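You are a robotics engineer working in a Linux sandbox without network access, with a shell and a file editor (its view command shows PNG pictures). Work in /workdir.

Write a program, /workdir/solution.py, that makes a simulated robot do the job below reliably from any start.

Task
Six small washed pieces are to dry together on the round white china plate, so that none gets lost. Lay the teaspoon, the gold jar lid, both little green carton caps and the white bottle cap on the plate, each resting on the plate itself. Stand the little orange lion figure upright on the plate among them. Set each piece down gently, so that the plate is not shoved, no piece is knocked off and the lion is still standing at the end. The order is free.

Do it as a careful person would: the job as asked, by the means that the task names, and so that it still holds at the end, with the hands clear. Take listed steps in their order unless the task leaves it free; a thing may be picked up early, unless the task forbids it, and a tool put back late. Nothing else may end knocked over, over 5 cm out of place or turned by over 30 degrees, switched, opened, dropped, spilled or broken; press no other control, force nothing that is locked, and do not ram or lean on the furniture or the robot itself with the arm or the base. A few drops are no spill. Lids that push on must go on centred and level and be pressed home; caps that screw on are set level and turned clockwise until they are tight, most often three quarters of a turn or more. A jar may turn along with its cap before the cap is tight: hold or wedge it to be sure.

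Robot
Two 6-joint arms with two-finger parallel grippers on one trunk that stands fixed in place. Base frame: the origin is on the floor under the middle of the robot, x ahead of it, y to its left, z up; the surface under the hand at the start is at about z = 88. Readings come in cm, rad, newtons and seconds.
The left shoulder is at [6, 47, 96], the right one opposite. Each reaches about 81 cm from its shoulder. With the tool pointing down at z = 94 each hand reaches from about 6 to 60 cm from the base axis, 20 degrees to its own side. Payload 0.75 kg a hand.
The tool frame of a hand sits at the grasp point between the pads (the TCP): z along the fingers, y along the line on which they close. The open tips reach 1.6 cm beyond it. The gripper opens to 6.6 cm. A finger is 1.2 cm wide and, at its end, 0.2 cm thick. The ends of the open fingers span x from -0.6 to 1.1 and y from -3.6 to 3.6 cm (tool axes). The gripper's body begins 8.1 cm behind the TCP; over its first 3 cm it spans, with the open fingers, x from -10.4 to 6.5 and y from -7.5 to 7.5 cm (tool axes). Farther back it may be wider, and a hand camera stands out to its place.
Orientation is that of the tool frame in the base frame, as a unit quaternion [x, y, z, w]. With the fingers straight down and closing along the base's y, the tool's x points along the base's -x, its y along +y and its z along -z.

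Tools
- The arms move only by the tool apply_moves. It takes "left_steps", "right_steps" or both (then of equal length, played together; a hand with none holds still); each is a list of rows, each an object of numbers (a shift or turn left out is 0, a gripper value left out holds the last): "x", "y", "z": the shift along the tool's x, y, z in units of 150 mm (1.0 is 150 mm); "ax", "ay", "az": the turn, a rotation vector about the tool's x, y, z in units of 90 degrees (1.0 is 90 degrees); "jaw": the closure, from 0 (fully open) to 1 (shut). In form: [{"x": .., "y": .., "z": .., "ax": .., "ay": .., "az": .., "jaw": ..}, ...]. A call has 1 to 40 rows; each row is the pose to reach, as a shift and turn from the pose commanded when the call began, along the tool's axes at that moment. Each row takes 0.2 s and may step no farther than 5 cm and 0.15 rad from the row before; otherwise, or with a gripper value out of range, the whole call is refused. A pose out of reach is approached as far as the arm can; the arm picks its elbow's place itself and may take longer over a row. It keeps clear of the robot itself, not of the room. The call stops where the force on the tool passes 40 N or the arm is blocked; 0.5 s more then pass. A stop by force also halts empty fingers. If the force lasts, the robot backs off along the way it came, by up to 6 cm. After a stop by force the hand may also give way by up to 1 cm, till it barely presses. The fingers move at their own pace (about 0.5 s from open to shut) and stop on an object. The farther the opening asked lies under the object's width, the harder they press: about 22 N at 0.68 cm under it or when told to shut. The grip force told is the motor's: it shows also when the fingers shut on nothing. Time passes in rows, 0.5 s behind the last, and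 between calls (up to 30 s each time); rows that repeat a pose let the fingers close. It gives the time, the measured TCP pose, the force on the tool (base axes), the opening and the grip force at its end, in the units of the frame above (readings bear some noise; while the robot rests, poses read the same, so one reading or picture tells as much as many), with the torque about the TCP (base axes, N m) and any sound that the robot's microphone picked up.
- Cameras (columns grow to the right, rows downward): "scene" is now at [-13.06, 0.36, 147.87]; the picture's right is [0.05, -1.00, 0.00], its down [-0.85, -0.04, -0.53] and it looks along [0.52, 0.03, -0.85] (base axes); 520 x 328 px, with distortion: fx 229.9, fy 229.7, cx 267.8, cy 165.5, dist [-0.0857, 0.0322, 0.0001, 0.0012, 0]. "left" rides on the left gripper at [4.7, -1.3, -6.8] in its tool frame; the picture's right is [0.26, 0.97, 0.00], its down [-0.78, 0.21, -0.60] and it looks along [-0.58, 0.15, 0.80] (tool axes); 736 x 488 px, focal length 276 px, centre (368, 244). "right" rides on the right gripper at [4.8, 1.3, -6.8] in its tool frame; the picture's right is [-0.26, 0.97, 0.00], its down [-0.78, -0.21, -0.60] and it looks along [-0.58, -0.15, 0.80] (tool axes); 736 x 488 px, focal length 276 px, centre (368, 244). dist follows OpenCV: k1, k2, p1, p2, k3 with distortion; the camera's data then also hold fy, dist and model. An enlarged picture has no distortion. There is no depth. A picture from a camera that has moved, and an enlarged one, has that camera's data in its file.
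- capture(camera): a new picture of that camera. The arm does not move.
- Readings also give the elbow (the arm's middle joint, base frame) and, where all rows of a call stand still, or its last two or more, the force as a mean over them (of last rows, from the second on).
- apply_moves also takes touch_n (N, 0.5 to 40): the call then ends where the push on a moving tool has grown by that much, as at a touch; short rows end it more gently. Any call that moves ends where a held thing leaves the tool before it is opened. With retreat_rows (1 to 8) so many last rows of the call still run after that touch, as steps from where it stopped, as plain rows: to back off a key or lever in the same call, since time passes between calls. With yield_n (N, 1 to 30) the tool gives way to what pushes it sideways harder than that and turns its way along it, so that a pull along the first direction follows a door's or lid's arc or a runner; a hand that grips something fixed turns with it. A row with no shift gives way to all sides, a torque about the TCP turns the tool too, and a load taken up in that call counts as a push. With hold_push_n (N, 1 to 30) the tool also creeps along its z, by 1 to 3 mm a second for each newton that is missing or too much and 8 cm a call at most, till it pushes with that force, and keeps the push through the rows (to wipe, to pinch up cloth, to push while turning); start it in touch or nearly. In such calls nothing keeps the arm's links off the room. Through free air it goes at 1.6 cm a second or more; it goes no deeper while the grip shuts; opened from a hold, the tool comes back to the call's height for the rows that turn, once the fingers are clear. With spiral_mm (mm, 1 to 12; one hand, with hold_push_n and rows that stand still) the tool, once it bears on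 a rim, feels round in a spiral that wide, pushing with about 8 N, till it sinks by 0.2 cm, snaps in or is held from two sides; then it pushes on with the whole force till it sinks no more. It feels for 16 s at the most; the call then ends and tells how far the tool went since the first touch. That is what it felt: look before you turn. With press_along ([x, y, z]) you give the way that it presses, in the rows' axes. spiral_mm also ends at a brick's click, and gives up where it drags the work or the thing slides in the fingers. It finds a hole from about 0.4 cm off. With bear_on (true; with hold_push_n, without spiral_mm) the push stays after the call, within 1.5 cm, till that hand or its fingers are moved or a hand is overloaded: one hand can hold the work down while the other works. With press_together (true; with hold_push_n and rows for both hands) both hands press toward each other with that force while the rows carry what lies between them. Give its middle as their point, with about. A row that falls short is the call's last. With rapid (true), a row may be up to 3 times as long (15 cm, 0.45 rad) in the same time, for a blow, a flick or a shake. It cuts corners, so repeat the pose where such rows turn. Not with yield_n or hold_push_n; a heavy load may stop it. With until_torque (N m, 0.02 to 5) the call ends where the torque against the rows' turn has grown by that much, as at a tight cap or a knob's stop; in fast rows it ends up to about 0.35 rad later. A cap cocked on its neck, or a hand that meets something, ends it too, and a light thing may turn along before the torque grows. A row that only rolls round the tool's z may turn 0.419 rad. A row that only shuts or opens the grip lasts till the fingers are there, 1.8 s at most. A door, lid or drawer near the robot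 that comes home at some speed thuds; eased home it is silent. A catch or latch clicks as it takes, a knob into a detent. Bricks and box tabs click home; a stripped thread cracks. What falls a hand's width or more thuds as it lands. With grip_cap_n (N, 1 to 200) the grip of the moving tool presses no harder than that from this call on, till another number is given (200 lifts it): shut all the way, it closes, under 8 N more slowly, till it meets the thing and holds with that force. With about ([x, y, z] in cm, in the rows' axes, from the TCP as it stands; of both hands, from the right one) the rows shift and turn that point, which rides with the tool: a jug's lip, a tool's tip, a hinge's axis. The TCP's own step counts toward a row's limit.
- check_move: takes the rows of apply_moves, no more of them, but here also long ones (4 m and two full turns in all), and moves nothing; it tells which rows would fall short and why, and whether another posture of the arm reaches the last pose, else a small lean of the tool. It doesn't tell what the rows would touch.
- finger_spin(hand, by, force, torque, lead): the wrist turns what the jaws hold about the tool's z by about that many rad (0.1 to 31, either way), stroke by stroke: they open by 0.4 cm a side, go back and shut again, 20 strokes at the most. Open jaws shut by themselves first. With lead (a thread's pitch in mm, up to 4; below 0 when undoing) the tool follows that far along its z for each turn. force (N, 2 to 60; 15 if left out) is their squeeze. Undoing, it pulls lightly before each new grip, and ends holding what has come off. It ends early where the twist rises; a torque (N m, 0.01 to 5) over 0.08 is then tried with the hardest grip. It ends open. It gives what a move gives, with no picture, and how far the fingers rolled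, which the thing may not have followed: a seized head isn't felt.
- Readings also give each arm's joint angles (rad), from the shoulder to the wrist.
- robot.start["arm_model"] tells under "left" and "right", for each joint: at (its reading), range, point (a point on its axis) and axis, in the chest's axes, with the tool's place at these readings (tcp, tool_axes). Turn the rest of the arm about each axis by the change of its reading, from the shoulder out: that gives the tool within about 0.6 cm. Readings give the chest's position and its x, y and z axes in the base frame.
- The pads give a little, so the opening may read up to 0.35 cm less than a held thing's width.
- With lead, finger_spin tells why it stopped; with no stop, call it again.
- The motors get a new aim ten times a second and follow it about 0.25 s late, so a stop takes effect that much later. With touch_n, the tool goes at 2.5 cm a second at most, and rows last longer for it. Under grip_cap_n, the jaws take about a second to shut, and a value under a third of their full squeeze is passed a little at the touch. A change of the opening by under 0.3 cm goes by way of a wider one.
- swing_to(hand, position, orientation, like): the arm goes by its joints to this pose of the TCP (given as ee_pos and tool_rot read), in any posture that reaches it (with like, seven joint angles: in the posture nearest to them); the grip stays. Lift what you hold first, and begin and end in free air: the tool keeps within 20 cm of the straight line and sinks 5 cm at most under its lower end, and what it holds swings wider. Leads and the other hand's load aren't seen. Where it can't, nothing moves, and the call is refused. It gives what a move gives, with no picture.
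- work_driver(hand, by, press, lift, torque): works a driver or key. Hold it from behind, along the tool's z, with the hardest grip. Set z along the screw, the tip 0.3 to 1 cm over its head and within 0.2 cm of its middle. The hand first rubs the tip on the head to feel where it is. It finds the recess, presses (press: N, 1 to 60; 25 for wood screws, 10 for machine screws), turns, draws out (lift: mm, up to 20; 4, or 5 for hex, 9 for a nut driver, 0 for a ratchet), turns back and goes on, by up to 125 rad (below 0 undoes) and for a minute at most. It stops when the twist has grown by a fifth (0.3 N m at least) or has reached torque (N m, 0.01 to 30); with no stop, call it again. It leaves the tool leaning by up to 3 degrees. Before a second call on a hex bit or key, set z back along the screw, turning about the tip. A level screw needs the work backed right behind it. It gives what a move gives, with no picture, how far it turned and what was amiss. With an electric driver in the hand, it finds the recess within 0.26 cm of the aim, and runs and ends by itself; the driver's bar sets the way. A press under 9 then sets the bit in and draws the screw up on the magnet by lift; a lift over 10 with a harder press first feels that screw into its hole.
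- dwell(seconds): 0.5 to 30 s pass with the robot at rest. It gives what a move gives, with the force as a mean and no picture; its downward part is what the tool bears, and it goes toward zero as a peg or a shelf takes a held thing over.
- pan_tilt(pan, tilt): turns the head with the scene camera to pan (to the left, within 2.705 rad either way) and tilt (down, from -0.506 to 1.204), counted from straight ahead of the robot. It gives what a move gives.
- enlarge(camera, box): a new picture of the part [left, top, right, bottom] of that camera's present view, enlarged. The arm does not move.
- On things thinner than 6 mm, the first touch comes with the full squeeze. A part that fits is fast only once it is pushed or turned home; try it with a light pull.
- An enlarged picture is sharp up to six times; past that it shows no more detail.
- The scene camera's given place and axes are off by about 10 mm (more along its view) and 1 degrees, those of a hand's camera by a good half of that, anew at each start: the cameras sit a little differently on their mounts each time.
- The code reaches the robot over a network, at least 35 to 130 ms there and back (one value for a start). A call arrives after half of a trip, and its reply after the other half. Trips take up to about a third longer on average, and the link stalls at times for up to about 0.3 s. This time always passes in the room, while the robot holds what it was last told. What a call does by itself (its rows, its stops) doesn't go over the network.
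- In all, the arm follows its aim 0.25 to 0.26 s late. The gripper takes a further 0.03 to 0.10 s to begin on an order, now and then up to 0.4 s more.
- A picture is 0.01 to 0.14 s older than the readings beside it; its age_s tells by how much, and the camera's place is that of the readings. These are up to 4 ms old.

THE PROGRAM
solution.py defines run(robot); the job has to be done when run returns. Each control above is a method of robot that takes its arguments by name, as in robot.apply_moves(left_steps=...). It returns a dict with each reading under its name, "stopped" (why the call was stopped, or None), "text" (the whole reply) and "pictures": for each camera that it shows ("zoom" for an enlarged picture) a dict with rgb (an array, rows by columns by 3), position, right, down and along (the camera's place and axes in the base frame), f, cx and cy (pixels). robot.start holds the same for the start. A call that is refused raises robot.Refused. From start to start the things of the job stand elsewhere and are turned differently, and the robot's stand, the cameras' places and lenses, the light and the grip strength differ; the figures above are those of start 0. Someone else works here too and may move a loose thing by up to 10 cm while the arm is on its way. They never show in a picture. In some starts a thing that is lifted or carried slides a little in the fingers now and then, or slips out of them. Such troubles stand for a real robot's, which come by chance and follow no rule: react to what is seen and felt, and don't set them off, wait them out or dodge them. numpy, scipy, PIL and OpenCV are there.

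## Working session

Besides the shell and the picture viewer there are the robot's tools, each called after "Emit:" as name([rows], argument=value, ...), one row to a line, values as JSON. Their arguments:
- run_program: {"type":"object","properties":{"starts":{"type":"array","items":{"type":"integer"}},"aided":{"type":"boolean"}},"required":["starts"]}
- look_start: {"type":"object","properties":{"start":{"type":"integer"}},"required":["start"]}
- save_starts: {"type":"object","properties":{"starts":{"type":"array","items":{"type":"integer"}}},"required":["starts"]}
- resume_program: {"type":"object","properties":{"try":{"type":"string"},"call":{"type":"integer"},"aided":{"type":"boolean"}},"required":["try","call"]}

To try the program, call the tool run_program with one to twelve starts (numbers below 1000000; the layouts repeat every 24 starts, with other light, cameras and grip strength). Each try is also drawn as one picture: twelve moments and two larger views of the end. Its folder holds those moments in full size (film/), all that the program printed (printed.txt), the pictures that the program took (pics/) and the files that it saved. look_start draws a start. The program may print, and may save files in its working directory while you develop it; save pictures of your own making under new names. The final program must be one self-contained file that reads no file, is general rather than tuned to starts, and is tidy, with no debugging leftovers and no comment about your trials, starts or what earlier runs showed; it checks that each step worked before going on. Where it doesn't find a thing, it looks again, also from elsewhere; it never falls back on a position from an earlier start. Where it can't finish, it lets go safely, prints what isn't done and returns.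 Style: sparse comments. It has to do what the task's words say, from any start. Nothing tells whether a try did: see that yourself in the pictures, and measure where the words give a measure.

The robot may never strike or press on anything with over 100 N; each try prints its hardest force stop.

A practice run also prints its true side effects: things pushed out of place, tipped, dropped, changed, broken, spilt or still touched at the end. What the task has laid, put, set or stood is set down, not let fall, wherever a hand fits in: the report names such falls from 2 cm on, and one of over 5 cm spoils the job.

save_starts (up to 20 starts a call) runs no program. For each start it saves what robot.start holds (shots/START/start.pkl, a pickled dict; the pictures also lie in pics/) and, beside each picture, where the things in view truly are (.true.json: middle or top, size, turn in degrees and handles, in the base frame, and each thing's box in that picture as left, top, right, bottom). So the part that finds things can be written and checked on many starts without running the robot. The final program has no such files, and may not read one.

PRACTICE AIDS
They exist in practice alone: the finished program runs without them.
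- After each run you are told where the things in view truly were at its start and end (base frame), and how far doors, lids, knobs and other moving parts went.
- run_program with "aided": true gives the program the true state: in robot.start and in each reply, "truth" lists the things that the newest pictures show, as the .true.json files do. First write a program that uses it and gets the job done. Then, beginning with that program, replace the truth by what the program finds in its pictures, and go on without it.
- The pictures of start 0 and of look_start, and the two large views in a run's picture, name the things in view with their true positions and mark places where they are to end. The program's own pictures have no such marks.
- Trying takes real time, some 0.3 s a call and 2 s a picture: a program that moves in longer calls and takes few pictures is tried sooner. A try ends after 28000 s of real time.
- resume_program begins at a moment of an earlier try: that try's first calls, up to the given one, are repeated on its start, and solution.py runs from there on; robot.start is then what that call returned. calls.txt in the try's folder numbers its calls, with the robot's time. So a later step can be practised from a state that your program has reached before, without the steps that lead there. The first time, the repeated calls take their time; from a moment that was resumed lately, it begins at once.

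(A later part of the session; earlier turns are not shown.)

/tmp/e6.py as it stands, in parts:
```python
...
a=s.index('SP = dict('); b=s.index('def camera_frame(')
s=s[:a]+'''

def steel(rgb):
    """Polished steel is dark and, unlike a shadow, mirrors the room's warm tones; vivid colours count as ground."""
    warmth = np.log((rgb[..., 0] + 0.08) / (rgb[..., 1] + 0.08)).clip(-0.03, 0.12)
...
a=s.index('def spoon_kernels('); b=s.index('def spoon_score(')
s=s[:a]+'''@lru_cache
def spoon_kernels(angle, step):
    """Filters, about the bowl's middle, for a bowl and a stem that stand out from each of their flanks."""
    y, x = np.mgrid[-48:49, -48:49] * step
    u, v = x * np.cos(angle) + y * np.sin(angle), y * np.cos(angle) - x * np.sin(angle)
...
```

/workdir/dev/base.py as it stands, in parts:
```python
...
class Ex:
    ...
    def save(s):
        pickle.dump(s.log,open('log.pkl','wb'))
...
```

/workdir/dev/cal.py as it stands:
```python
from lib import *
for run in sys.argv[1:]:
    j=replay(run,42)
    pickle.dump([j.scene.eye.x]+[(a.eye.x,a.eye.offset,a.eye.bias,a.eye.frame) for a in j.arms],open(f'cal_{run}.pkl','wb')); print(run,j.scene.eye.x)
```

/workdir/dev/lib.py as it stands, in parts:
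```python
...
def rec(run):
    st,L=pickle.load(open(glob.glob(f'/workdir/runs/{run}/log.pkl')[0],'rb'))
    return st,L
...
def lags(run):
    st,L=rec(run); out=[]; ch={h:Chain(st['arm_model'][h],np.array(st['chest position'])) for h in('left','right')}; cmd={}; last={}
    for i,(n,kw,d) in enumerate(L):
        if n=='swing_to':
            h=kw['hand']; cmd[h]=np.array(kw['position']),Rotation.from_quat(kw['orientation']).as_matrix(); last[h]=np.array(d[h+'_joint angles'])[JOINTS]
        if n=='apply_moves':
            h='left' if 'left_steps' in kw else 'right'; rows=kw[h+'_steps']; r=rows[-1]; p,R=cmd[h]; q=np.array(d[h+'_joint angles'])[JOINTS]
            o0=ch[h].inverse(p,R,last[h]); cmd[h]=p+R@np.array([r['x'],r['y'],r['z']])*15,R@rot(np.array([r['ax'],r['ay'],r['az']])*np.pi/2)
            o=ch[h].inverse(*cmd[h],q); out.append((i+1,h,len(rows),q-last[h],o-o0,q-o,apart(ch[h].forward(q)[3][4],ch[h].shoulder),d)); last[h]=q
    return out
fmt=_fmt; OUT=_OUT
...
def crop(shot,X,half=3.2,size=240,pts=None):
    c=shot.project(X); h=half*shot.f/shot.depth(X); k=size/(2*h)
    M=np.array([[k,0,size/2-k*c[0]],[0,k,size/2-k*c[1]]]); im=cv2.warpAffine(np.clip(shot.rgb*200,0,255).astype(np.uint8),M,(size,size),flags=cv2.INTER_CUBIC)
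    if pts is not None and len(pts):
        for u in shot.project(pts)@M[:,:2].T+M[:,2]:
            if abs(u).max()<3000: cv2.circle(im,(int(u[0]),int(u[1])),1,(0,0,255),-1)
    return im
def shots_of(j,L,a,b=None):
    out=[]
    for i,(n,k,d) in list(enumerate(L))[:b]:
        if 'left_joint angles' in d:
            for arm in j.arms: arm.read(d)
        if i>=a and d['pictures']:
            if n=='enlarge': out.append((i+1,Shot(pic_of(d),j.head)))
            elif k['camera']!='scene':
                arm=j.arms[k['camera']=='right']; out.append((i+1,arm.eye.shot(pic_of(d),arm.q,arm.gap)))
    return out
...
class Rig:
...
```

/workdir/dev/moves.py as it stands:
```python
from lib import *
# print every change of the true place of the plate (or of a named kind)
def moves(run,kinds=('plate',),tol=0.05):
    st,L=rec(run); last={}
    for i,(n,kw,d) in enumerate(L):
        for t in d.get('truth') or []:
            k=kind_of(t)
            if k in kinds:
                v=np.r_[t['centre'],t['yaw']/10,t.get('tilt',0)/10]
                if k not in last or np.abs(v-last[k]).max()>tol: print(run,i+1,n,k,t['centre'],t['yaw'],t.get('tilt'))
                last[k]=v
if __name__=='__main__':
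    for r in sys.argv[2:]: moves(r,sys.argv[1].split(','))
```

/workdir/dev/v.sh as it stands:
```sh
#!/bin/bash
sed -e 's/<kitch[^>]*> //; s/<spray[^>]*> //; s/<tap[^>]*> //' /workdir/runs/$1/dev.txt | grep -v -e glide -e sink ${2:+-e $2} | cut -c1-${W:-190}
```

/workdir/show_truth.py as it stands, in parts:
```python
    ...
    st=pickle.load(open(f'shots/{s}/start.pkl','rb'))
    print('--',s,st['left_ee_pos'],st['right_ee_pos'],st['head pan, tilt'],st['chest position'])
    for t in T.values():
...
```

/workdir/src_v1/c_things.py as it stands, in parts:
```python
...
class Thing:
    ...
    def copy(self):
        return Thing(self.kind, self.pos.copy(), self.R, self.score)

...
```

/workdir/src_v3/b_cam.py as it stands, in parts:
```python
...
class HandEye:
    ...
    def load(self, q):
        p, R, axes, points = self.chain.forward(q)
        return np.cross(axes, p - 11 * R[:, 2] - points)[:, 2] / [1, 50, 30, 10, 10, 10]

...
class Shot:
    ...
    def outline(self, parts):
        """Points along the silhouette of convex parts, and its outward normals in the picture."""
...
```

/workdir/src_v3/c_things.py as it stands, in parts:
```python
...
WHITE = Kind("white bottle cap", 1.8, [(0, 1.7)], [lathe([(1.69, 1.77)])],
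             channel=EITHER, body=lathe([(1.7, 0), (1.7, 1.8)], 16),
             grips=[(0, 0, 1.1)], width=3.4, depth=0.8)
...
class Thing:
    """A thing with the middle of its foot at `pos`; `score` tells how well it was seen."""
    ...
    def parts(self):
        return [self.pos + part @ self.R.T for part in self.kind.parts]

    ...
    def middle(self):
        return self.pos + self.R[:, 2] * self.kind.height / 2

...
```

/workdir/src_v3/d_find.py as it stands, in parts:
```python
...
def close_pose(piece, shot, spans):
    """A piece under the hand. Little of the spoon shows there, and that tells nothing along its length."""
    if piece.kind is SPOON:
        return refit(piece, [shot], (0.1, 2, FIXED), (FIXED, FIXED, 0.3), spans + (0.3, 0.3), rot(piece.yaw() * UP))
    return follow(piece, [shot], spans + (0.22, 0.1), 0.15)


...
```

Emit:
run_program(starts=[8,5,14,17,20,23], aided=true)

```text
start 8: the program ran to its end; ended at 359 s after 209 calls; force stops 0; side effects: none; picture: runs/013_start8/film.png
truly, at the start (base frame, cm): teaspoon middle [35.9, -29.2, 88.7], turned 116.0 degrees; side plate middle [47.3, 5.4, 89.0], turned 67.0 degrees; lid middle [50.0, -17.0, 88.7], turned -90.0 degrees; lid middle [39.0, 21.0, 88.5], turned -90.0 degrees; lid middle [40.0, -15.0, 88.5], turned -90.0 degrees; washing-up liquid cap middle [30.0, 17.0, 88.9], turned -90.0 degrees; lion straw topper middle [48.8, 29.9, 90.0], turned -122.0 degrees; top linen unit drawer middle [42.1, 9.1, 77.2], slid to 0.0 (shut 0.0, open 38.5); kitchen roll middle [65.0, 31.0, 99.5], turned -90.0 degrees; spray bottle trigger middle [65.0, -13.3, 110.5], turned to -0.0 degrees (shut 0.0, open 20.0); spray bottle middle [65.0, -17.0, 101.5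], turned -90.0 degrees
truly, at the end (base frame, cm): teaspoon middle [50.5, 8.4, 89.7], turned 132.0 degrees; side plate middle [47.3, 5.4, 89.0], turned 67.0 degrees; lid middle [42.3, 4.0, 89.7], turned -87.0 degrees; lid middle [42.9, 9.5, 89.4], turned -166.0 degrees; lid middle [46.4, -0.4, 89.2], turned -67.0 degrees; washing-up liquid cap middle [50.6, 0.6, 89.8], turned -69.0 degrees; lion straw topper middle [48.3, 4.9, 90.6], turned -112.0 degrees; kitchen roll middle [65.0, 31.0, 99.5], turned -90.0 degrees; pure water lever middle [64.0, -47.8, 93.0], turned to 0.0 degrees (shut 0.0, open 80.0)
truly, parts that move: top linen unit drawer slides from 0 (shut) to 385 (open) mm: 0 at the start, 0 to 0 on the way, 0 at the end; spray bottle trigger turns from 0 (shut) to 20 (open) degrees: -0 at the start, -0 to -0 on the way, -0 at the end; pure water lever turns from 0 (shut) to 80 (open) degrees: 0 at the start, 0 to 0 on the way, 0 at the end; second linen unit drawer slides from 0 (shut) to 385 (open) mm: 0 at the start, 0 to 0 on the way, 0 at the end; filtered water lever turns from 0 (shut) to 80 (open) degrees: 0 at the start, 0 to 0 on the way, 0 at the end
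All six pieces are on the plate, and the lion stands.
calls 209 cpu 25

start 5: the program ran to its end; ended at 336 s after 203 calls; force stops 0; side effects: none; picture: runs/013_start5/film.png
truly, at the start (base frame, cm): teaspoon middle [35.4, -21.5, 88.7], turned -2.0 degrees; side plate middle [46.7, 0.1, 89.0], turned -98.0 degrees; lid middle [50.0, -17.0, 88.7], turned -90.0 degrees; lid middle [39.0, 21.0, 88.5], turned -90.0 degrees; lid middle [40.0, -15.0, 88.5], turned -90.0 degrees; washing-up liquid cap middle [30.0, 17.0, 88.9], turned -90.0 degrees; lion straw topper middle [50.6, 24.2, 90.0], turned 7.0 degrees; top linen unit drawer middle [42.1, 9.1, 77.2], slid to 0.0 (shut 0.0, open 38.5); kitchen roll middle [65.0, 31.0, 99.5], turned -90.0 degrees; spray bottle trigger middle [65.0, -13.3, 110.5], turned to -0.0 degrees (shut 0.0, open 20.0); spray bottle middle [65.0, -17.0, 101.5], turned -90.0 degrees; heater power button middle [45.4, -26.3, 144.0], slid to -0.0 (shut 0.0, open 0.4)
truly, at the end (base frame, cm): teaspoon middle [46.4, 0.1, 89.3], turned 29.0 degrees; side plate middle [46.7, 0.1, 89.0], turned -97.0 degrees; lid middle [49.9, -3.7, 89.6], turned -45.0 degrees; lid middle [40.5, 0.6, 89.4], turned -105.0 degrees; lid middle [44.3, -4.8, 89.2], turned -69.0 degrees; washing-up liquid cap middle [48.5, 6.3, 89.9], turned -136.0 degrees; lion straw topper middle [44.3, 3.3, 90.6], turned 20.0 degrees; kitchen roll middle [65.0, 31.0, 99.5], turned -90.0 degrees; pure water lever middle [64.0, -47.8, 93.0], turned to 0.0 degrees (shut 0.0, open 80.0)
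truly, parts that move: top linen unit drawer slides from 0 (shut) to 385 (open) mm: 0 at the start, 0 to 0 on the way, 0 at the end; spray bottle trigger turns from 0 (shut) to 20 (open) degrees: -0 at the start, -0 to -0 on the way, -0 at the end; heater power button slides from 0 (shut) to 4 (open) mm: -0 at the start, -0 to -0 on the way, -0 at the end; heater temperature dial turns from -45 (shut) to 45 (open) degrees: 0 at the start, 0 to 0 on the way, 0 at the end; pure water lever turns from 0 (shut) to 80 (open) degrees: 0 at the start, 0 to 0 on the way, 0 at the end; second linen unit drawer slides from 0 (shut) to 385 (open) mm: 0 at the start, 0 to 0 on the way, 0 at the end; filtered water lever turns from 0 (shut) to 80 (open) degrees: 0 at the start, 0 to 0 on the way, 0 at the end
the teaspoon is not where it was
the white bottle cap is not where it was
All six pieces are on the plate, and the lion stands.
calls 203 cpu 33

start 14: the program ran to its end; ended at 308 s after 190 calls; force stops 0; side effects: none; picture: runs/013_start14/film.png
truly, at the start (base frame, cm): teaspoon middle [32.6, -23.1, 88.7], turned -156.0 degrees; side plate middle [42.4, 5.4, 89.0], turned -91.0 degrees; lid middle [50.0, -12.0, 88.7], turned -90.0 degrees; lid middle [39.0, 26.0, 88.5], turned -90.0 degrees; lid middle [40.0, -10.0, 88.5], turned -90.0 degrees; washing-up liquid cap middle [30.0, 22.0, 88.9], turned -90.0 degrees; lion straw topper middle [51.6, 25.1, 90.0], turned -38.0 degrees; top linen unit drawer middle [42.1, 14.1, 77.2], slid to 0.0 (shut 0.0, open 38.5); spray bottle trigger middle [65.0, -8.3, 110.5], turned to -0.0 degrees (shut 0.0, open 20.0); spray bottle middle [65.0, -12.0, 101.5], turned -90.0 degrees; kitchen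 roll middle [65.0, 36.0, 99.5], turned -90.0 degrees
truly, at the end (base frame, cm): teaspoon middle [41.2, 7.0, 89.5], turned -122.0 degrees; side plate middle [42.4, 5.4, 89.0], turned -91.0 degrees; lid middle [45.4, 1.1, 89.7], turned -44.0 degrees; lid middle [36.1, 6.4, 89.4], turned -77.0 degrees; lid middle [38.7, 9.7, 89.2], turned -94.0 degrees; washing-up liquid cap middle [40.2, -1.1, 90.0], turned -63.0 degrees; lion straw topper middle [46.1, 7.3, 90.6], turned -75.0 degrees; kitchen roll middle [65.0, 36.0, 99.5], turned -90.0 degrees; pure water lever middle [64.0, -42.8, 93.0], turned to 0.0 degrees (shut 0.0, open 80.0); filtered water lever middle [64.0, -50.4, 93.0], turned to 0.0 degrees (shut 0.0, open 80.0); tap spout middle [58.4, -70.9, 116.5], turned to 0.0 degrees (shut -35.0, open 75.0); pink hand towel middle [26.5, -58.5, 72.3], its own corners [[24.6, -48.9, 59.8], [25.4, -68.4, 59.8], [27.6, -67.9, 65.1], [27.7, -48.6, 65.2]], 8% lying open
truly, parts that move: top linen unit drawer slides from 0 (shut) to 385 (open) mm: 0 at the start, 0 to 0 on the way, 0 at the end; spray bottle trigger turns from 0 (shut) to 20 (open) degrees: -0 at the start, -0 to -0 on the way, -0 at the end; pure water lever turns from 0 (shut) to 80 (open) degrees: 0 at the start, 0 to 0 on the way, 0 at the end; filtered water lever turns from 0 (shut) to 80 (open) degrees: 0 at the start, 0 to 0 on the way, 0 at the end; second linen unit drawer slides from 0 (shut) to 385 (open) mm: 0 at the start, 0 to 0 on the way, 0 at the end; tap spout turns from -35 (shut) to 75 (open) degrees: 0 at the start, 0 to 0 on the way, 0 at the end
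All six pieces are on the plate, and the lion stands.
calls 190 cpu 22

start 17: the program ran to its end; ended at 324 s after 187 calls; force stops 0; side effects: none; picture: runs/013_start17/film.png
truly, at the start (base frame, cm): teaspoon middle [41.4, -34.1, 88.7], turned 74.0 degrees; side plate middle [49.5, -6.0, 89.0], turned -4.0 degrees; lid middle [50.0, -22.0, 88.7], turned -90.0 degrees; lid middle [39.0, 16.0, 88.5], turned -90.0 degrees; lid middle [40.0, -20.0, 88.5], turned -90.0 degrees; washing-up liquid cap middle [30.0, 12.0, 88.9], turned -90.0 degrees; lion straw topper middle [57.6, 8.4, 90.0], turned 54.0 degrees; top linen unit drawer middle [42.1, 4.1, 77.2], slid to 0.0 (shut 0.0, open 38.5); spray bottle trigger middle [65.0, -18.3, 110.5], turned to -0.0 degrees (shut 0.0, open 20.0); spray bottle middle [65.0, -22.0, 101.5], turned -90.0 degrees; kitchen roll middle [65.0, 26.0, 99.5], turned -90.0 degrees
truly, at the end (base frame, cm): teaspoon middle [49.9, -6.1, 89.3], turned 44.0 degrees; side plate middle [49.5, -6.1, 89.0], turned -3.0 degrees; lid middle [54.3, -8.9, 89.8], turned -115.0 degrees; lid middle [46.3, -0.1, 89.5], turned -97.0 degrees; lid middle [50.2, -0.3, 89.4], turned -82.0 degrees; washing-up liquid cap middle [48.9, -11.9, 89.8], turned -103.0 degrees; lion straw topper middle [45.7, -4.7, 90.6], turned 26.0 degrees; kitchen roll middle [65.0, 26.0, 99.5], turned -90.0 degrees
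truly, parts that move: top linen unit drawer slides from 0 (shut) to 385 (open) mm: 0 at the start, 0 to 0 on the way, 0 at the end; spray bottle trigger turns from 0 (shut) to 20 (open) degrees: -0 at the start, -0 to -0 on the way, -0 at the end; pure water lever turns from 0 (shut) to 80 (open) degrees: 0 at the start, 0 to 0 on the way, 0 at the end; second linen unit drawer slides from 0 (shut) to 385 (open) mm: 0 at the start, 0 to 0 on the way, 0 at the end; filtered water lever turns from 0 (shut) to 80 (open) degrees: 0 at the start, 0 to 0 on the way, 0 at the end
All six pieces are on the plate, and the lion stands.
calls 187 cpu 22

start 20: the program ran to its end; ended at 582 s after 339 calls; force stops 0; side effects: straw topper tipped; picture: runs/013_start20/film.png
truly, at the start (base frame, cm): teaspoon middle [36.8, -24.3, 88.7], turned -124.0 degrees; side plate middle [39.9, 0.1, 89.0], turned 174.0 degrees; lid middle [50.0, -17.0, 88.7], turned -90.0 degrees; lid middle [39.0, 21.0, 88.5], turned -90.0 degrees; lid middle [40.0, -15.0, 88.5], turned -90.0 degrees; washing-up liquid cap middle [30.0, 17.0, 88.9], turned -90.0 degrees; lion straw topper middle [53.8, 27.4, 90.0], turned 101.0 degrees; top linen unit drawer middle [42.1, 9.1, 77.2], slid to 0.0 (shut 0.0, open 38.5); spray bottle trigger middle [65.0, -13.3, 110.5], turned to -0.0 degrees (shut 0.0, open 20.0); spray bottle middle [65.0, -17.0, 101.5], turned -90.0 degrees; kitchen roll middle [65.0, 31.0, 99.5], turned -90.0 degrees; heater power button middle [45.4, -26.3, 144.0], slid to -0.0 (shut 0.0, open 0.4)
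truly, at the end (base frame, cm): teaspoon middle [38.3, 0.2, 89.5], turned -179.0 degrees; side plate middle [39.9, 0.1, 89.0], turned 174.0 degrees; lid middle [38.8, -4.9, 89.7], turned -73.0 degrees; lid middle [44.7, 3.6, 89.4], turned -152.0 degrees; lid middle [44.4, -2.9, 89.2], turned -101.0 degrees; washing-up liquid cap middle [35.3, 4.7, 89.9], turned -111.0 degrees; lion straw topper middle [31.1, 21.0, 89.6], turned -147.0 degrees; pure water lever middle [64.0, -47.8, 93.0], turned to 0.0 degrees (shut 0.0, open 80.0)
truly, parts that move: top linen unit drawer slides from 0 (shut) to 385 (open) mm: 0 at the start, 0 to 0 on the way, 0 at the end; spray bottle trigger turns from 0 (shut) to 20 (open) degrees: -0 at the start, -0 to -0 on the way, -0 at the end; heater power button slides from 0 (shut) to 4 (open) mm: -0 at the start, -0 to -0 on the way, -0 at the end; heater temperature dial turns from -45 (shut) to 45 (open) degrees: 0 at the start, 0 to 0 on the way, 0 at the end; pure water lever turns from 0 (shut) to 80 (open) degrees: 0 at the start, 0 to 0 on the way, 0 at the end; second linen unit drawer slides from 0 (shut) to 385 (open) mm: 0 at the start, 0 to 0 on the way, 0 at the end; filtered water lever turns from 0 (shut) to 80 (open) degrees: 0 at the start, 0 to 0 on the way, 0 at the end
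the lion is not where it was
row 3 steps farther than a row can; nothing moved
the lion is not where it was
the lion is not where it was
the lion is not where it was
the lion is not where it was
the lion is not where it was
the lion is not where it was
the lion is not where it was
the lion is not where it was
the lion is not where it was
the lion is not where it was
the lion is not where it was
the lion is not where it was
the lion is not where it was
the lion is not where it was
the lion is not where it was
the lion is not where it was
the lion is not where it was
the lion is not where it was
Not done: lion
calls 338 cpu 42

start 23: the program ran to its end; ended at 312 s after 186 calls; force stops 0; side effects: none; picture: runs/013_start23/film.png
truly, at the start (base frame, cm): teaspoon middle [38.6, -24.9, 88.7], turned -34.0 degrees; side plate middle [47.0, 5.5, 89.0], turned -172.0 degrees; lid middle [50.0, -17.0, 88.7], turned -90.0 degrees; lid middle [39.0, 21.0, 88.5], turned -90.0 degrees; lid middle [40.0, -15.0, 88.5], turned -90.0 degrees; washing-up liquid cap middle [30.0, 17.0, 88.9], turned -90.0 degrees; lion straw topper middle [61.8, 18.6, 90.0], turned -107.0 degrees; top linen unit drawer middle [42.1, 9.1, 77.2], slid to 0.0 (shut 0.0, open 38.5); spray bottle trigger middle [65.0, -13.3, 110.5], turned to -0.0 degrees (shut 0.0, open 20.0); spray bottle middle [65.0, -17.0, 101.5], turned -90.0 degrees; kitchen roll middle [65.0, 31.0, 99.5], turned -90.0 degrees
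truly, at the end (base frame, cm): teaspoon middle [49.0, 1.9, 89.7], turned 49.0 degrees; side plate middle [47.0, 5.5, 89.0], turned -172.0 degrees; lid middle [45.0, 4.5, 89.3], turned -71.0 degrees; lid middle [40.6, 7.8, 89.5], turned -67.0 degrees; lid middle [43.0, -0.2, 89.5], turned -81.0 degrees; washing-up liquid cap middle [44.0, 10.5, 89.8], turned -135.0 degrees; lion straw topper middle [48.9, 9.3, 90.6], turned -101.0 degrees; kitchen roll middle [65.0, 31.0, 99.5], turned -90.0 degrees; pure water lever middle [64.0, -47.8, 93.0], turned to 0.0 degrees (shut 0.0, open 80.0)
truly, parts that move: top linen unit drawer slides from 0 (shut) to 385 (open) mm: 0 at the start, 0 to 0 on the way, 0 at the end; spray bottle trigger turns from 0 (shut) to 20 (open) degrees: -0 at the start, -0 to -0 on the way, -0 at the end; pure water lever turns from 0 (shut) to 80 (open) degrees: 0 at the start, 0 to 0 on the way, 0 at the end; second linen unit drawer slides from 0 (shut) to 385 (open) mm: 0 at the start, 0 to 0 on the way, 0 at the end; filtered water lever turns from 0 (shut) to 80 (open) degrees: 0 at the start, 0 to 0 on the way, 0 at the end
All six pieces are on the plate, and the lion stands.
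calls 186 cpu 20
```

```bash
cd /workdir/dev; export OMP_NUM_THREADS=1 OPENBLAS_NUM_THREADS=1; python moves.py lion 013_start20 | head -20; ./v.sh 013_start20 seen | awk '$1>150 && $1<225' | cut -c1-200; echo; ./v.sh 013_start5 seen | grep -B2 -A2 trouble; python moves.py spoon,white 013_start5 | head
```

```text
013_start20 1 swing_to lion [53.8, 27.4, 90.0] 101.0 0
013_start20 160 apply_moves lion [49.1, 30.1, 89.6] 63.0 104
013_start20 179 apply_moves lion [49.1, 30.2, 89.6] 63.0 104
013_start20 180 apply_moves lion [49.1, 30.1, 91.0] 63.0 104
013_start20 181 apply_moves lion [31.3, 20.9, 91.2] -148.0 104
013_start20 182 apply_moves lion [31.2, 20.7, 91.2] -148.0 104
013_start20 186 apply_moves lion [31.1, 21.1, 91.1] -148.0 105
013_start20 188 apply_moves lion [31.2, 20.9, 90.2] -148.0 105
013_start20 189 apply_moves lion [31.1, 20.9, 89.9] -148.0 105
013_start20 190 apply_moves lion [31.0, 21.0, 89.6] -148.0 105
013_start20 192 apply_moves lion [31.1, 21.0, 89.6] -147.0 104
151 put -0.04 [ 0.03 -0.02 -0.06] <white 34.98,4.63,89.46 yaw-22 tilt0 s0.00> <plate 39.77,0.03,88.00 yaw0 tilt0 s0.79>
159 plan left <lion 53.86,27.42,88.00 yaw100 tilt0 s1.00> -> <lion 40.08,4.08,88.62 yaw43 tilt0 s0.00> twist -0.30 lean 0.58 gap 5.4 cost 2.01
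161 sight <lion 53.86,27.42,88.00 yaw100 tilt0 s1.00> <lion 53.86,27.42,88.00 yaw100 tilt0 s0.00>
161 trouble the lion is not where it was
170 inspect <lion 47.16,30.62,90.14 yaw64 tilt105 s1.00> <lion 47.17,30.63,90.07 yaw63 tilt105 s0.99>
171 plan left <lion 47.17,30.63,90.07 yaw63 tilt105 s1.00> -> <lion 32.39,19.52,90.21 yaw-147 tilt105 s0.00> twist -3.06 lean -0.60 gap 5.4 cost 4.01
174 sight <lion 47.17,30.63,90.07 yaw63 tilt105 s1.00> <lion 47.11,30.62,90.03 yaw63 tilt105 s1.00>
176 sight <lion 47.11,30.62,90.03 yaw63 tilt105 s1.00> <lion 47.10,30.62,90.05 yaw63 tilt105 s0.98>
178 grasp [ 0.02 -0.02 -0.01] [48.98 30.06 89.82  2.85 -0.6   0.  ]
179 gap 3.09
184 plate <plate 39.77,0.04,88.00 yaw0 tilt0 s1.00> [-0.01  0.01 -0.  ]
185 load <lion 32.33,19.33,91.80 yaw-148 tilt105 s0.00> <lion 32.42,19.22,91.70 yaw-148 tilt104 s1.00>
187 load <lion 32.37,19.57,91.57 yaw-148 tilt105 s0.00> <lion 32.37,19.57,91.57 yaw-148 tilt105 s1.00>
190 put -0.10 [ 0.04 -0.02  0.2 ] <lion 32.35,19.54,90.02 yaw-148 tilt105 s0.00> <plate 39.77,0.04,88.00 yaw0 tilt0 s1.00>
198 plan left <lion 32.17,19.48,90.23 yaw-149 tilt105 s1.00> -> <lion 40.00,27.00,88.00 yaw0 tilt0 s0.00> twist -0.04 lean 0.88 gap 5.4 cost 3.24
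200 sight <lion 32.17,19.48,90.23 yaw-149 tilt105 s1.00> <lion 32.24,19.68,90.13 yaw-148 tilt105 s1.00>
205 sight <lion 32.24,19.68,90.13 yaw-148 tilt105 s1.00> <lion 32.35,19.67,90.08 yaw-148 tilt105 s1.00>
206 trouble row 3 steps farther than a row can; nothing moved
212 plan left <lion 32.17,19.48,90.23 yaw-149 tilt105 s1.00> -> <lion 40.00,27.00,88.00 yaw0 tilt0 s0.00> twist -0.04 lean 0.88 gap 5.4 cost 3.24
214 sight <lion 32.17,19.48,90.23 yaw-149 tilt105 s1.00> <lion 32.17,19.48,90.23 yaw-149 tilt105 s0.00>
214 trouble the lion is not where it was
219 plan left <lion 32.17,19.48,90.23 yaw-149 tilt105 s1.00> -> <lion 40.00,27.00,88.00 yaw0 tilt0 s0.00> twist -0.03 lean 0.88 gap 5.4 cost 3.24
221 sight <lion 32.17,19.48,90.23 yaw-149 tilt105 s1.00> <lion 32.17,19.48,90.23 yaw-149 tilt105 s0.00>
221 trouble the lion is not where it was

 69 sight <teasp 35.26,-21.58,88.00 yaw-2 tilt0 s1.00> <teasp 35.34,-21.56,88.00 yaw-2 tilt0 s0.91>
 71 sight <teasp 35.34,-21.56,88.00 yaw-2 tilt0 s0.91> <teasp 35.35,-21.39,88.00 yaw1 tilt0 s0.03>
 71 trouble the teaspoon is not where it was
 77 plan right <teasp 30.85,-18.69,88.00 yaw3 tilt0 s1.00> -> <teasp 46.40,0.03,88.92 yaw31 tilt0 s0.00> twist -0.80 lean 0.40 gap 2.5 cost 1.84
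 79 sight <teasp 30.85,-18.69,88.00 yaw3 tilt0 s1.00> <teasp 30.88,-18.71,88.00 yaw1 tilt0 s0.84>
--
148 plan left <white 29.98,16.98,88.00 yaw0 tilt0 s1.00> -> <white 48.25,6.46,89.36 yaw52 tilt0 s0.00> twist 0.00 lean 0.30 gap 5.4 cost 0.71
150 sight <white 29.98,16.98,88.00 yaw0 tilt0 s1.00> <white 29.81,17.12,88.12 yaw0 tilt0 s0.30>
150 trouble the white bottle cap is not where it was
155 plan left <white 29.99,16.98,88.00 yaw0 tilt0 s0.97> -> <white 48.27,6.43,89.35 yaw25 tilt0 s0.00> twist 0.00 lean 0.30 gap 5.4 cost 0.71
157 sight <white 29.99,16.98,88.00 yaw0 tilt0 s0.97> <white 29.82,17.11,88.12 yaw0 tilt0 s0.39>
013_start5 1 swing_to spoon [35.4, -21.5, 88.7] -2.0 0
013_start5 1 swing_to white [30.0, 17.0, 88.9] -90.0 0
013_start5 70 apply_moves spoon [31.0, -18.8, 88.7] 1.0 13
013_start5 84 apply_moves spoon [31.1, -18.7, 88.7] 0.0 13
013_start5 85 apply_moves spoon [31.0, -18.7, 92.6] 0.0 13
013_start5 86 apply_moves spoon [46.4, 0.1, 92.4] 29.0 13
013_start5 89 apply_moves spoon [46.5, 0.1, 90.9] 29.0 13
013_start5 90 apply_moves spoon [46.5, 0.1, 90.1] 29.0 13
013_start5 91 apply_moves spoon [46.4, 0.1, 89.6] 29.0 13
013_start5 93 apply_moves spoon [46.4, 0.1, 89.3] 29.0 13
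```

View /workdir/runs/013_start20/film.png

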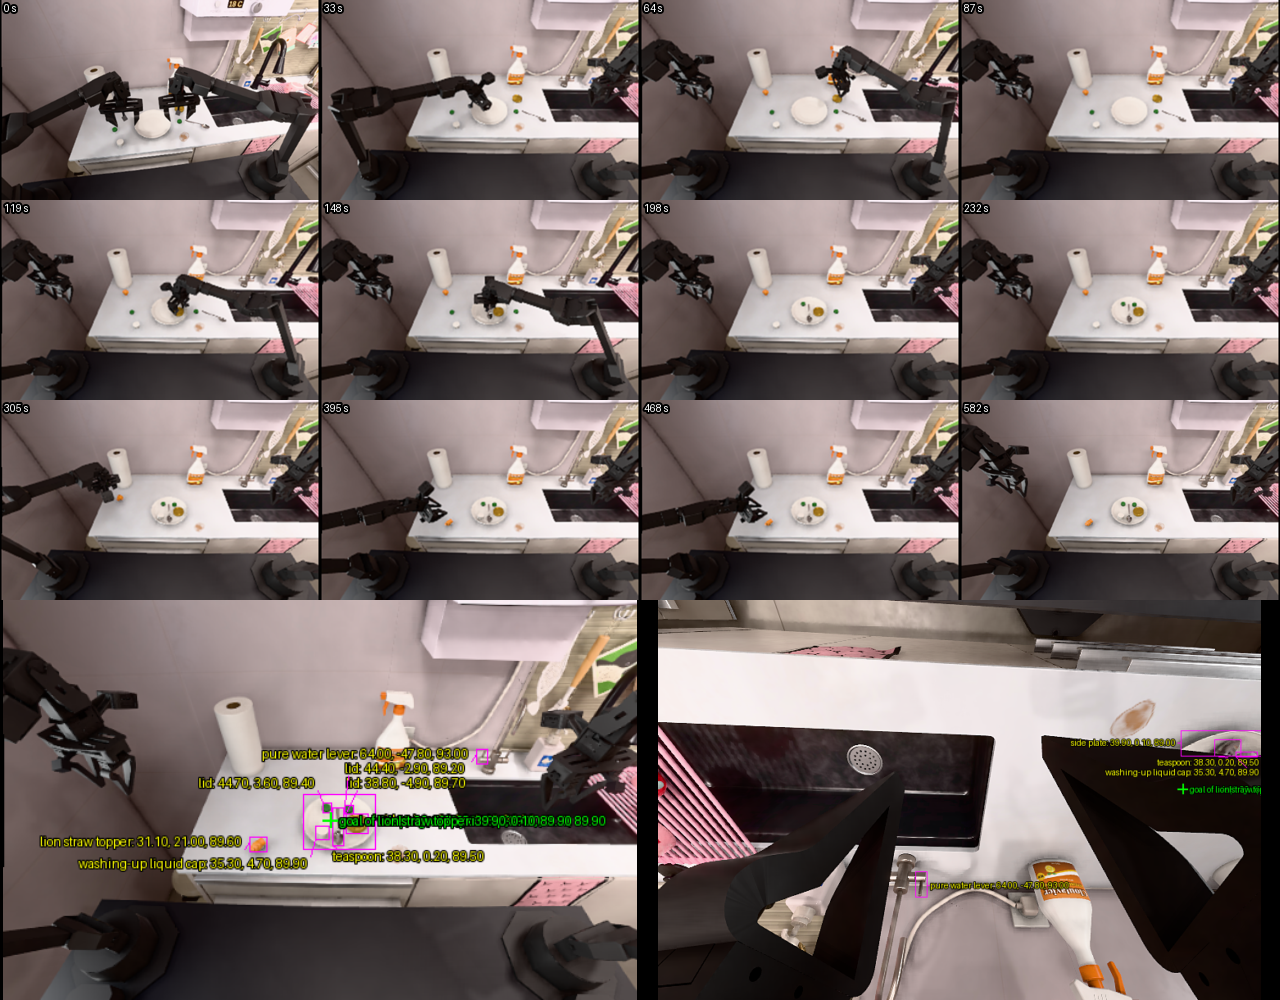

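```bash
cd /workdir/dev; export OMP_NUM_THREADS=1 OPENBLAS_NUM_THREADS=1; grep -v seen ../runs/013_start20/dev.txt | awk '$1>=159 && $1<=161 || $1>=198 && $1<=215' | cut -c1-170; cat > t54.py <<'E'
from lib import *
st,L=rec('013_start20')
print(np.array(st['arm_model']['left']['range']))
for i in [160,173,175,177,181,199,201,202,203,204,206,207,213,215,220]:
    n,kw,d=L[i-1]
    if 'left_joint angles' in d: print(i,n,len(kw.get('left_steps',[])),np.array(d['left_joint angles']),d['left_ee_pos'],d['left_ft_force'],d['text'][:150].replace('\n',' | ') if 'short' in d['text'] or 'fall' in d['text'] else '')
print(L[203][2]['text'][:700])
E
python t54.py
```

```text
159 plan left <lion 53.86,27.42,88.00 yaw100 tilt0 s1.00> -> <lion 40.08,4.08,88.62 yaw43 tilt0 s0.00> twist -0.30 lean 0.58 gap 5.4 cost 2.01
160 glide left [ 0.11 -0.01  0.06] [ 1.38 -2.51  5.32 -3.04 -2.69  2.35] [[-0.32 -1.98  1.72  0.    0.    0.  ] [-0.96  0.25 -2.09  0.    0.    0.  ]]
161 sight <lion 53.86,27.42,88.00 yaw100 tilt0 s1.00> <lion 53.86,27.42,88.00 yaw100 tilt0 s0.00>
161 trouble the lion is not where it was
198 plan left <lion 32.17,19.48,90.23 yaw-149 tilt105 s1.00> -> <lion 40.00,27.00,88.00 yaw0 tilt0 s0.00> twist -0.04 lean 0.88 gap 5.4 cost 3.24
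199 glide left [ 0.07 -0.14  0.  ] [  1.98  -5.73   5.52 -37.97  -3.5   39.67] [[ 0.05 -3.26  2.84  0.    0.    0.  ] [-0.32 -2.43  1.04  0.    0.    0.  ]]
200 sight <lion 32.17,19.48,90.23 yaw-149 tilt105 s1.00> <lion 32.24,19.68,90.13 yaw-148 tilt105 s1.00>
201 glide left [-0.02 -0.09 -1.01] [    1.61   -32.7    -22.2  -2051.49   -19.27  2048.59] [[ 0.54 -7.26 -0.16  0.    0.    0.  ] [-0.32 -2.43  1.04  0.    0.    0.  ]]
202 glide left [-0.04 -0.22 -0.91] [   -3.39   -32.7    -21.2  -2030.49   -14.27  2022.59] [[ -0.48 -11.26  -3.16   0.     0.     0.  ] [ -0.32  -2.43   1.04   0.     0. 
203 glide left [-0.07 -0.27 -0.9 ] [   -6.39   -32.7    -21.2  -1992.49   -12.27  1983.59] [[ -2.4  -15.    -6.16   0.     0.     0.  ] [ -0.32  -2.43   1.04   0.     0. 
204 glide left [ 0.16 -0.35 -0.64] [   -3.39   -32.7    -14.2  -1980.49   -12.27  1973.59] [[ -3.42 -15.    -9.16   0.     0.     0.  ] [ -0.32  -2.43   1.04   0.     0. 
205 sight <lion 32.24,19.68,90.13 yaw-148 tilt105 s1.00> <lion 32.35,19.67,90.08 yaw-148 tilt105 s1.00>
206 glide left [ 0.24 -0.76 -3.69] [   -7.59  -153.82   -49.7  -2372.61  -177.6   2364.04] [[ -5.69 -15.   -12.16   0.     0.     0.  ] [ -0.32  -2.43   1.04   0.     0. 
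206 trouble row 3 steps farther than a row can; nothing moved
207 glide left [-0.39 -0.23 -4.79] [  -5.46  -96.64  -96.66 -193.17  170.98  182.03] [[ -5.69 -15.   -12.16   0.     0.     0.  ] [ -0.32  -6.43   1.04   0.     0.     0.
208 glide left [-0.06 -0.64 -4.49] [ -30.02   34.45 -183.07   -1.73  130.81  -11.72] [[ -5.69 -11.   -12.16   0.     0.     0.  ] [ -3.32  -6.43  -1.96   0.     0.     0.
212 plan left <lion 32.17,19.48,90.23 yaw-149 tilt105 s1.00> -> <lion 40.00,27.00,88.00 yaw0 tilt0 s0.00> twist -0.04 lean 0.88 gap 5.4 cost 3.24
213 glide left [ 0.06 -0.67 -4.06] [  -0.53  -99.61  -80.58 -308.93  174.08  306.32] [[ -5.85 -15.   -15.     0.     0.     0.  ] [ -3.32  -6.43  -1.96   0.     0.     0.
214 sight <lion 32.17,19.48,90.23 yaw-149 tilt105 s1.00> <lion 32.17,19.48,90.23 yaw-149 tilt105 s0.00>
214 trouble the lion is not where it was
215 glide left [-0.02 -0.59 -4.55] [ -27.02   34.45 -185.07   -1.73  132.81  -14.72] [[ -5.85 -11.   -15.     0.     0.     0.  ] [ -6.32  -6.43  -4.96   0.     0.     0.
[[-3.05  3.05]
 [-1.82  1.22]
 [ 0.    0.  ]
 [ 0.03  3.11]
 [-3.05  3.05]
 [-1.83  2.2 ]
 [-3.05  3.05]]
160 apply_moves 24 [ 0.3   0.23  0.    1.67  0.33  0.71 -0.57] [53.79, 27.74, 97.51] [-12.2, 2.0, 0.5] 
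173 apply_moves 20 [ 0.39  0.04  0.    1.94 -0.09  0.56 -2.97] [48.96, 30.22, 97.23] [-0.7, -0.9, 5.1] 
175 apply_moves 6 [ 0.39  0.1   0.    2.   -0.11  0.44 -2.96] [49.03, 30.18, 93.84] [2.3, -1.3, 7.0] 
177 apply_moves 9 [ 0.39  0.15  0.    2.05 -0.17  0.33 -2.88] [48.99, 30.37, 90.54] [1.7, -0.3, 6.9] 
181 apply_moves 40 [ 0.8   0.49  0.    1.46  0.01  1.76 -0.04] [31.18, 20.79, 91.48] [12.4, -14.9, -1.1] 
199 apply_moves 29 [ 0.77 -0.37  0.    2.52  0.4   0.12 -0.43] [30.66, 21.69, 97.3] [2.9, 2.0, 6.9] 
201 apply_moves 6 [ 0.79 -0.31  0.    2.56  0.62  0.02 -0.64] [30.83, 21.95, 94.74] [4.1, 2.7, 6.4] time_s: 351.2 | left_ee_pos: [30.83, 21.95, 94.74] | left_tool_rot: [0.354, 0.833, -0.163, 0.393] | left_ft_force: [4.1, 2.7, 6.4] | left_wrist_torque: [0.18,
202 apply_moves 4 [ 0.78 -0.31  0.    2.56  0.64  0.02 -0.66] [30.85, 22.06, 94.66] [-2.4, 1.1, -0.1] time_s: 352.1 | left_ee_pos: [30.85, 22.06, 94.66] | left_tool_rot: [0.356, 0.833, -0.161, 0.391] | left_ft_force: [-2.4, 1.1, -0.1] | left_wrist_torque: [-0.
203 apply_moves 3 [ 0.78 -0.31  0.    2.56  0.68  0.02 -0.7 ] [30.9, 22.18, 94.57] [4.4, 1.4, 6.4] 
204 apply_moves 3 [ 0.78 -0.31  0.    2.57  0.69  0.02 -0.71] [30.65, 22.23, 94.34] [3.8, 2.5, 5.2] 
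206 apply_moves 10 [ 0.77 -0.31  0.    2.58  0.67  0.02 -0.7 ] [30.65, 22.61, 93.98] [5.4, -0.6, 4.1] time_s: 355.8 | left_ee_pos: [30.65, 22.61, 93.98] | left_tool_rot: [0.355, 0.837, -0.157, 0.385] | left_ft_force: [5.4, -0.6, 4.1] | left_wrist_torque: [0.07
207 apply_moves 8 [ 0.78 -0.45  0.    2.43  0.06  0.26 -0.08] [31.16, 21.89, 101.57] [2.3, -0.2, -10.7] 
213 apply_moves 30 [ 0.77 -0.47  0.    2.43  0.13  0.3  -0.17] [30.58, 22.16, 101.31] [1.6, 2.0, 8.0] 
215 apply_moves 21 [ 0.27 -0.47  0.    1.62  0.02  1.96 -0.03] [25.01, 41.46, 117.6] [-6.7, 0.5, -12.5] 
220 apply_moves 30 [ 0.77 -0.47  0.    2.43  0.16  0.3  -0.2 ] [30.46, 22.13, 101.26] [-0.5, -0.4, 8.0] 
time_s: 354.4
left_ee_pos: [30.65, 22.23, 94.34]
left_tool_rot: [0.356, 0.836, -0.162, 0.386]
left_ft_force: [3.8, 2.5, 5.2]
left_wrist_torque: [0.11, 0.37, -0.19]
left_finger_gap: 5.38
left_grasp_force: 0.0
left_joint angles: [0.78, -0.307, 0.0, 2.567, 0.691, 0.023, -0.71]
left_elbow: [3.61, 49.28, 126.32]
right_ee_pos: [24.97, -40.63, 113.65]
right_tool_rot: [-0.161, 0.987, 0.018, 0.016]
right_ft_force: [1.5, 0.1, -0.9]
right_wrist_torque: [0.01, -0.01, -0.03]
right_finger_gap: 6.6
right_grasp_force: 0.1
right_joint angles: [0.295, -0.511, 0.0, 1.794, 0.031, 1.824, -0.023]
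right_elbow: [-2.93, -49.91, 125.09]
left joints allow a turn about the tool's z of: [3.316, -5.061]
chest position: [
```

```bash
cd /workdir/dev; export OMP_NUM_THREADS=1 OPENBLAS_NUM_THREADS=1; cat > t55.py <<'E'
from lib import *
st,L=rec('013_start20')
for i in (201,206): print(i,L[i-1][2]['stopped'],[k for k in L[i-1][2]],L[i-1][2]['text'].split('head pan')[-1][:600])
import collections
C=collections.Counter()
for f in glob.glob('/workdir/runs/01[123]*/log.pkl'):
    st,L=pickle.load(open(f,'rb')); m=9
    for n,k,d in L:
        if n=='apply_moves':
            t=d['text'].split('head pan')[-1].split('\n')[1:]
            t=[x for x in t if not x.startswith('truth')]
            C[' '.join(t)[:60]]+=1
            m=min(m,d['left_joint angles'][5],d['right_joint angles'][5])
    print(f.split('/')[-2],round(m,2),end='; ')
print(); print(C.most_common(10))
E
python t55.py; python cal.py 013_start5 | tail -1; cat > t56.py <<'E'
from lib import *
from PIL import Image
ims=[]
for run,calls,pos in (('013_start5',(150,157,159),(29.85,17.1)),):
    j=Rig(run); S=dict(shots_of(j,j.L,140))
    for i in calls:
        s=S[i]; t=Thing(WHITE,np.r_[pos,88.]); f=close_pose(t,s,(0.9,0.5)); print(i,fmt(f))
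        import copy; z=copy.copy(s); z.rgb=(s.rgb-0.6)*2.2
        ims.append(np.vstack([crop(z,t.middle(),4,360),crop(s,t.middle(),4,360,s.outline(f.parts())[0])]))
Image.fromarray(np.hstack(ims)).save('/tmp/a.png')
E
python t56.py
```

```text
201 None ['stopped', 'text', 'time_s', 'left_ee_pos', 'left_tool_rot', 'left_ft_force', 'left_wrist_torque', 'left_finger_gap', 'left_grasp_force', 'left_joint angles', 'left_elbow', 'left hand out of reach, approached as far as the arm can', 'right_ee_pos', 'right_tool_rot', 'right_ft_force', 'right_wrist_torque', 'right_finger_gap', 'right_grasp_force', 'right_joint angles', 'right_elbow', "left joints allow a turn about the tool's z of", 'chest position', 'chest axes', 'head pan, tilt', 'truth', 'pictures'] , tilt: [0.002, 0.798]
206 None ['stopped', 'text', 'time_s', 'left_ee_pos', 'left_tool_rot', 'left_ft_force', 'left_wrist_torque', 'left_finger_gap', 'left_grasp_force', 'left_joint angles', 'left_elbow', 'left hand out of reach, approached as far as the arm can', 'right_ee_pos', 'right_tool_rot', 'right_ft_force', 'right_wrist_torque', 'right_finger_gap', 'right_grasp_force', 'right_joint angles', 'right_elbow', "left joints allow a turn about the tool's z of", 'chest position', 'chest axes', 'head pan, tilt', 'truth', 'pictures'] , tilt: [0.002, 0.798]
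012_start10 0.3; 013_start14 0.38; 013_start23 0.56; 012_start2 0.62; 013_start20 0.02; 012_start9 0.54; 011_start11 0.3; 012_start3 0.29; 012_start11 0.3; 013_start8 0.43; 011_start0 0.5; 012_start8 0.37; 013_start5 0.68; 011_start9 0.54; 013_start17 0.43; 011_start22 0.3; 
[('', 1995), ('stops so far: 2, the hardest at 47 N', 3), ('stopped in row 13 (left hand): the held thing left the tool;', 1), ('stopped in row 1 (right hand): the held thing left the tool;', 1), ('stops so far: 1, the hardest at 47 N stopped in row 20 (righ', 1), ('stops so far: 1, the hardest at 47 N', 1), ('stops so far: 2, the hardest at 47 N stopped in row 20 (righ', 1)]
013_start5 [-0.02  0.    0.   -0.47  0.36  1.42]
150 <white 29.79,17.14,88.11 yaw0 tilt0 s0.31>
157 <white 29.79,17.13,88.09 yaw0 tilt0 s0.34>
159 <white 29.96,16.99,88.00 yaw0 tilt0 s0.90>
```

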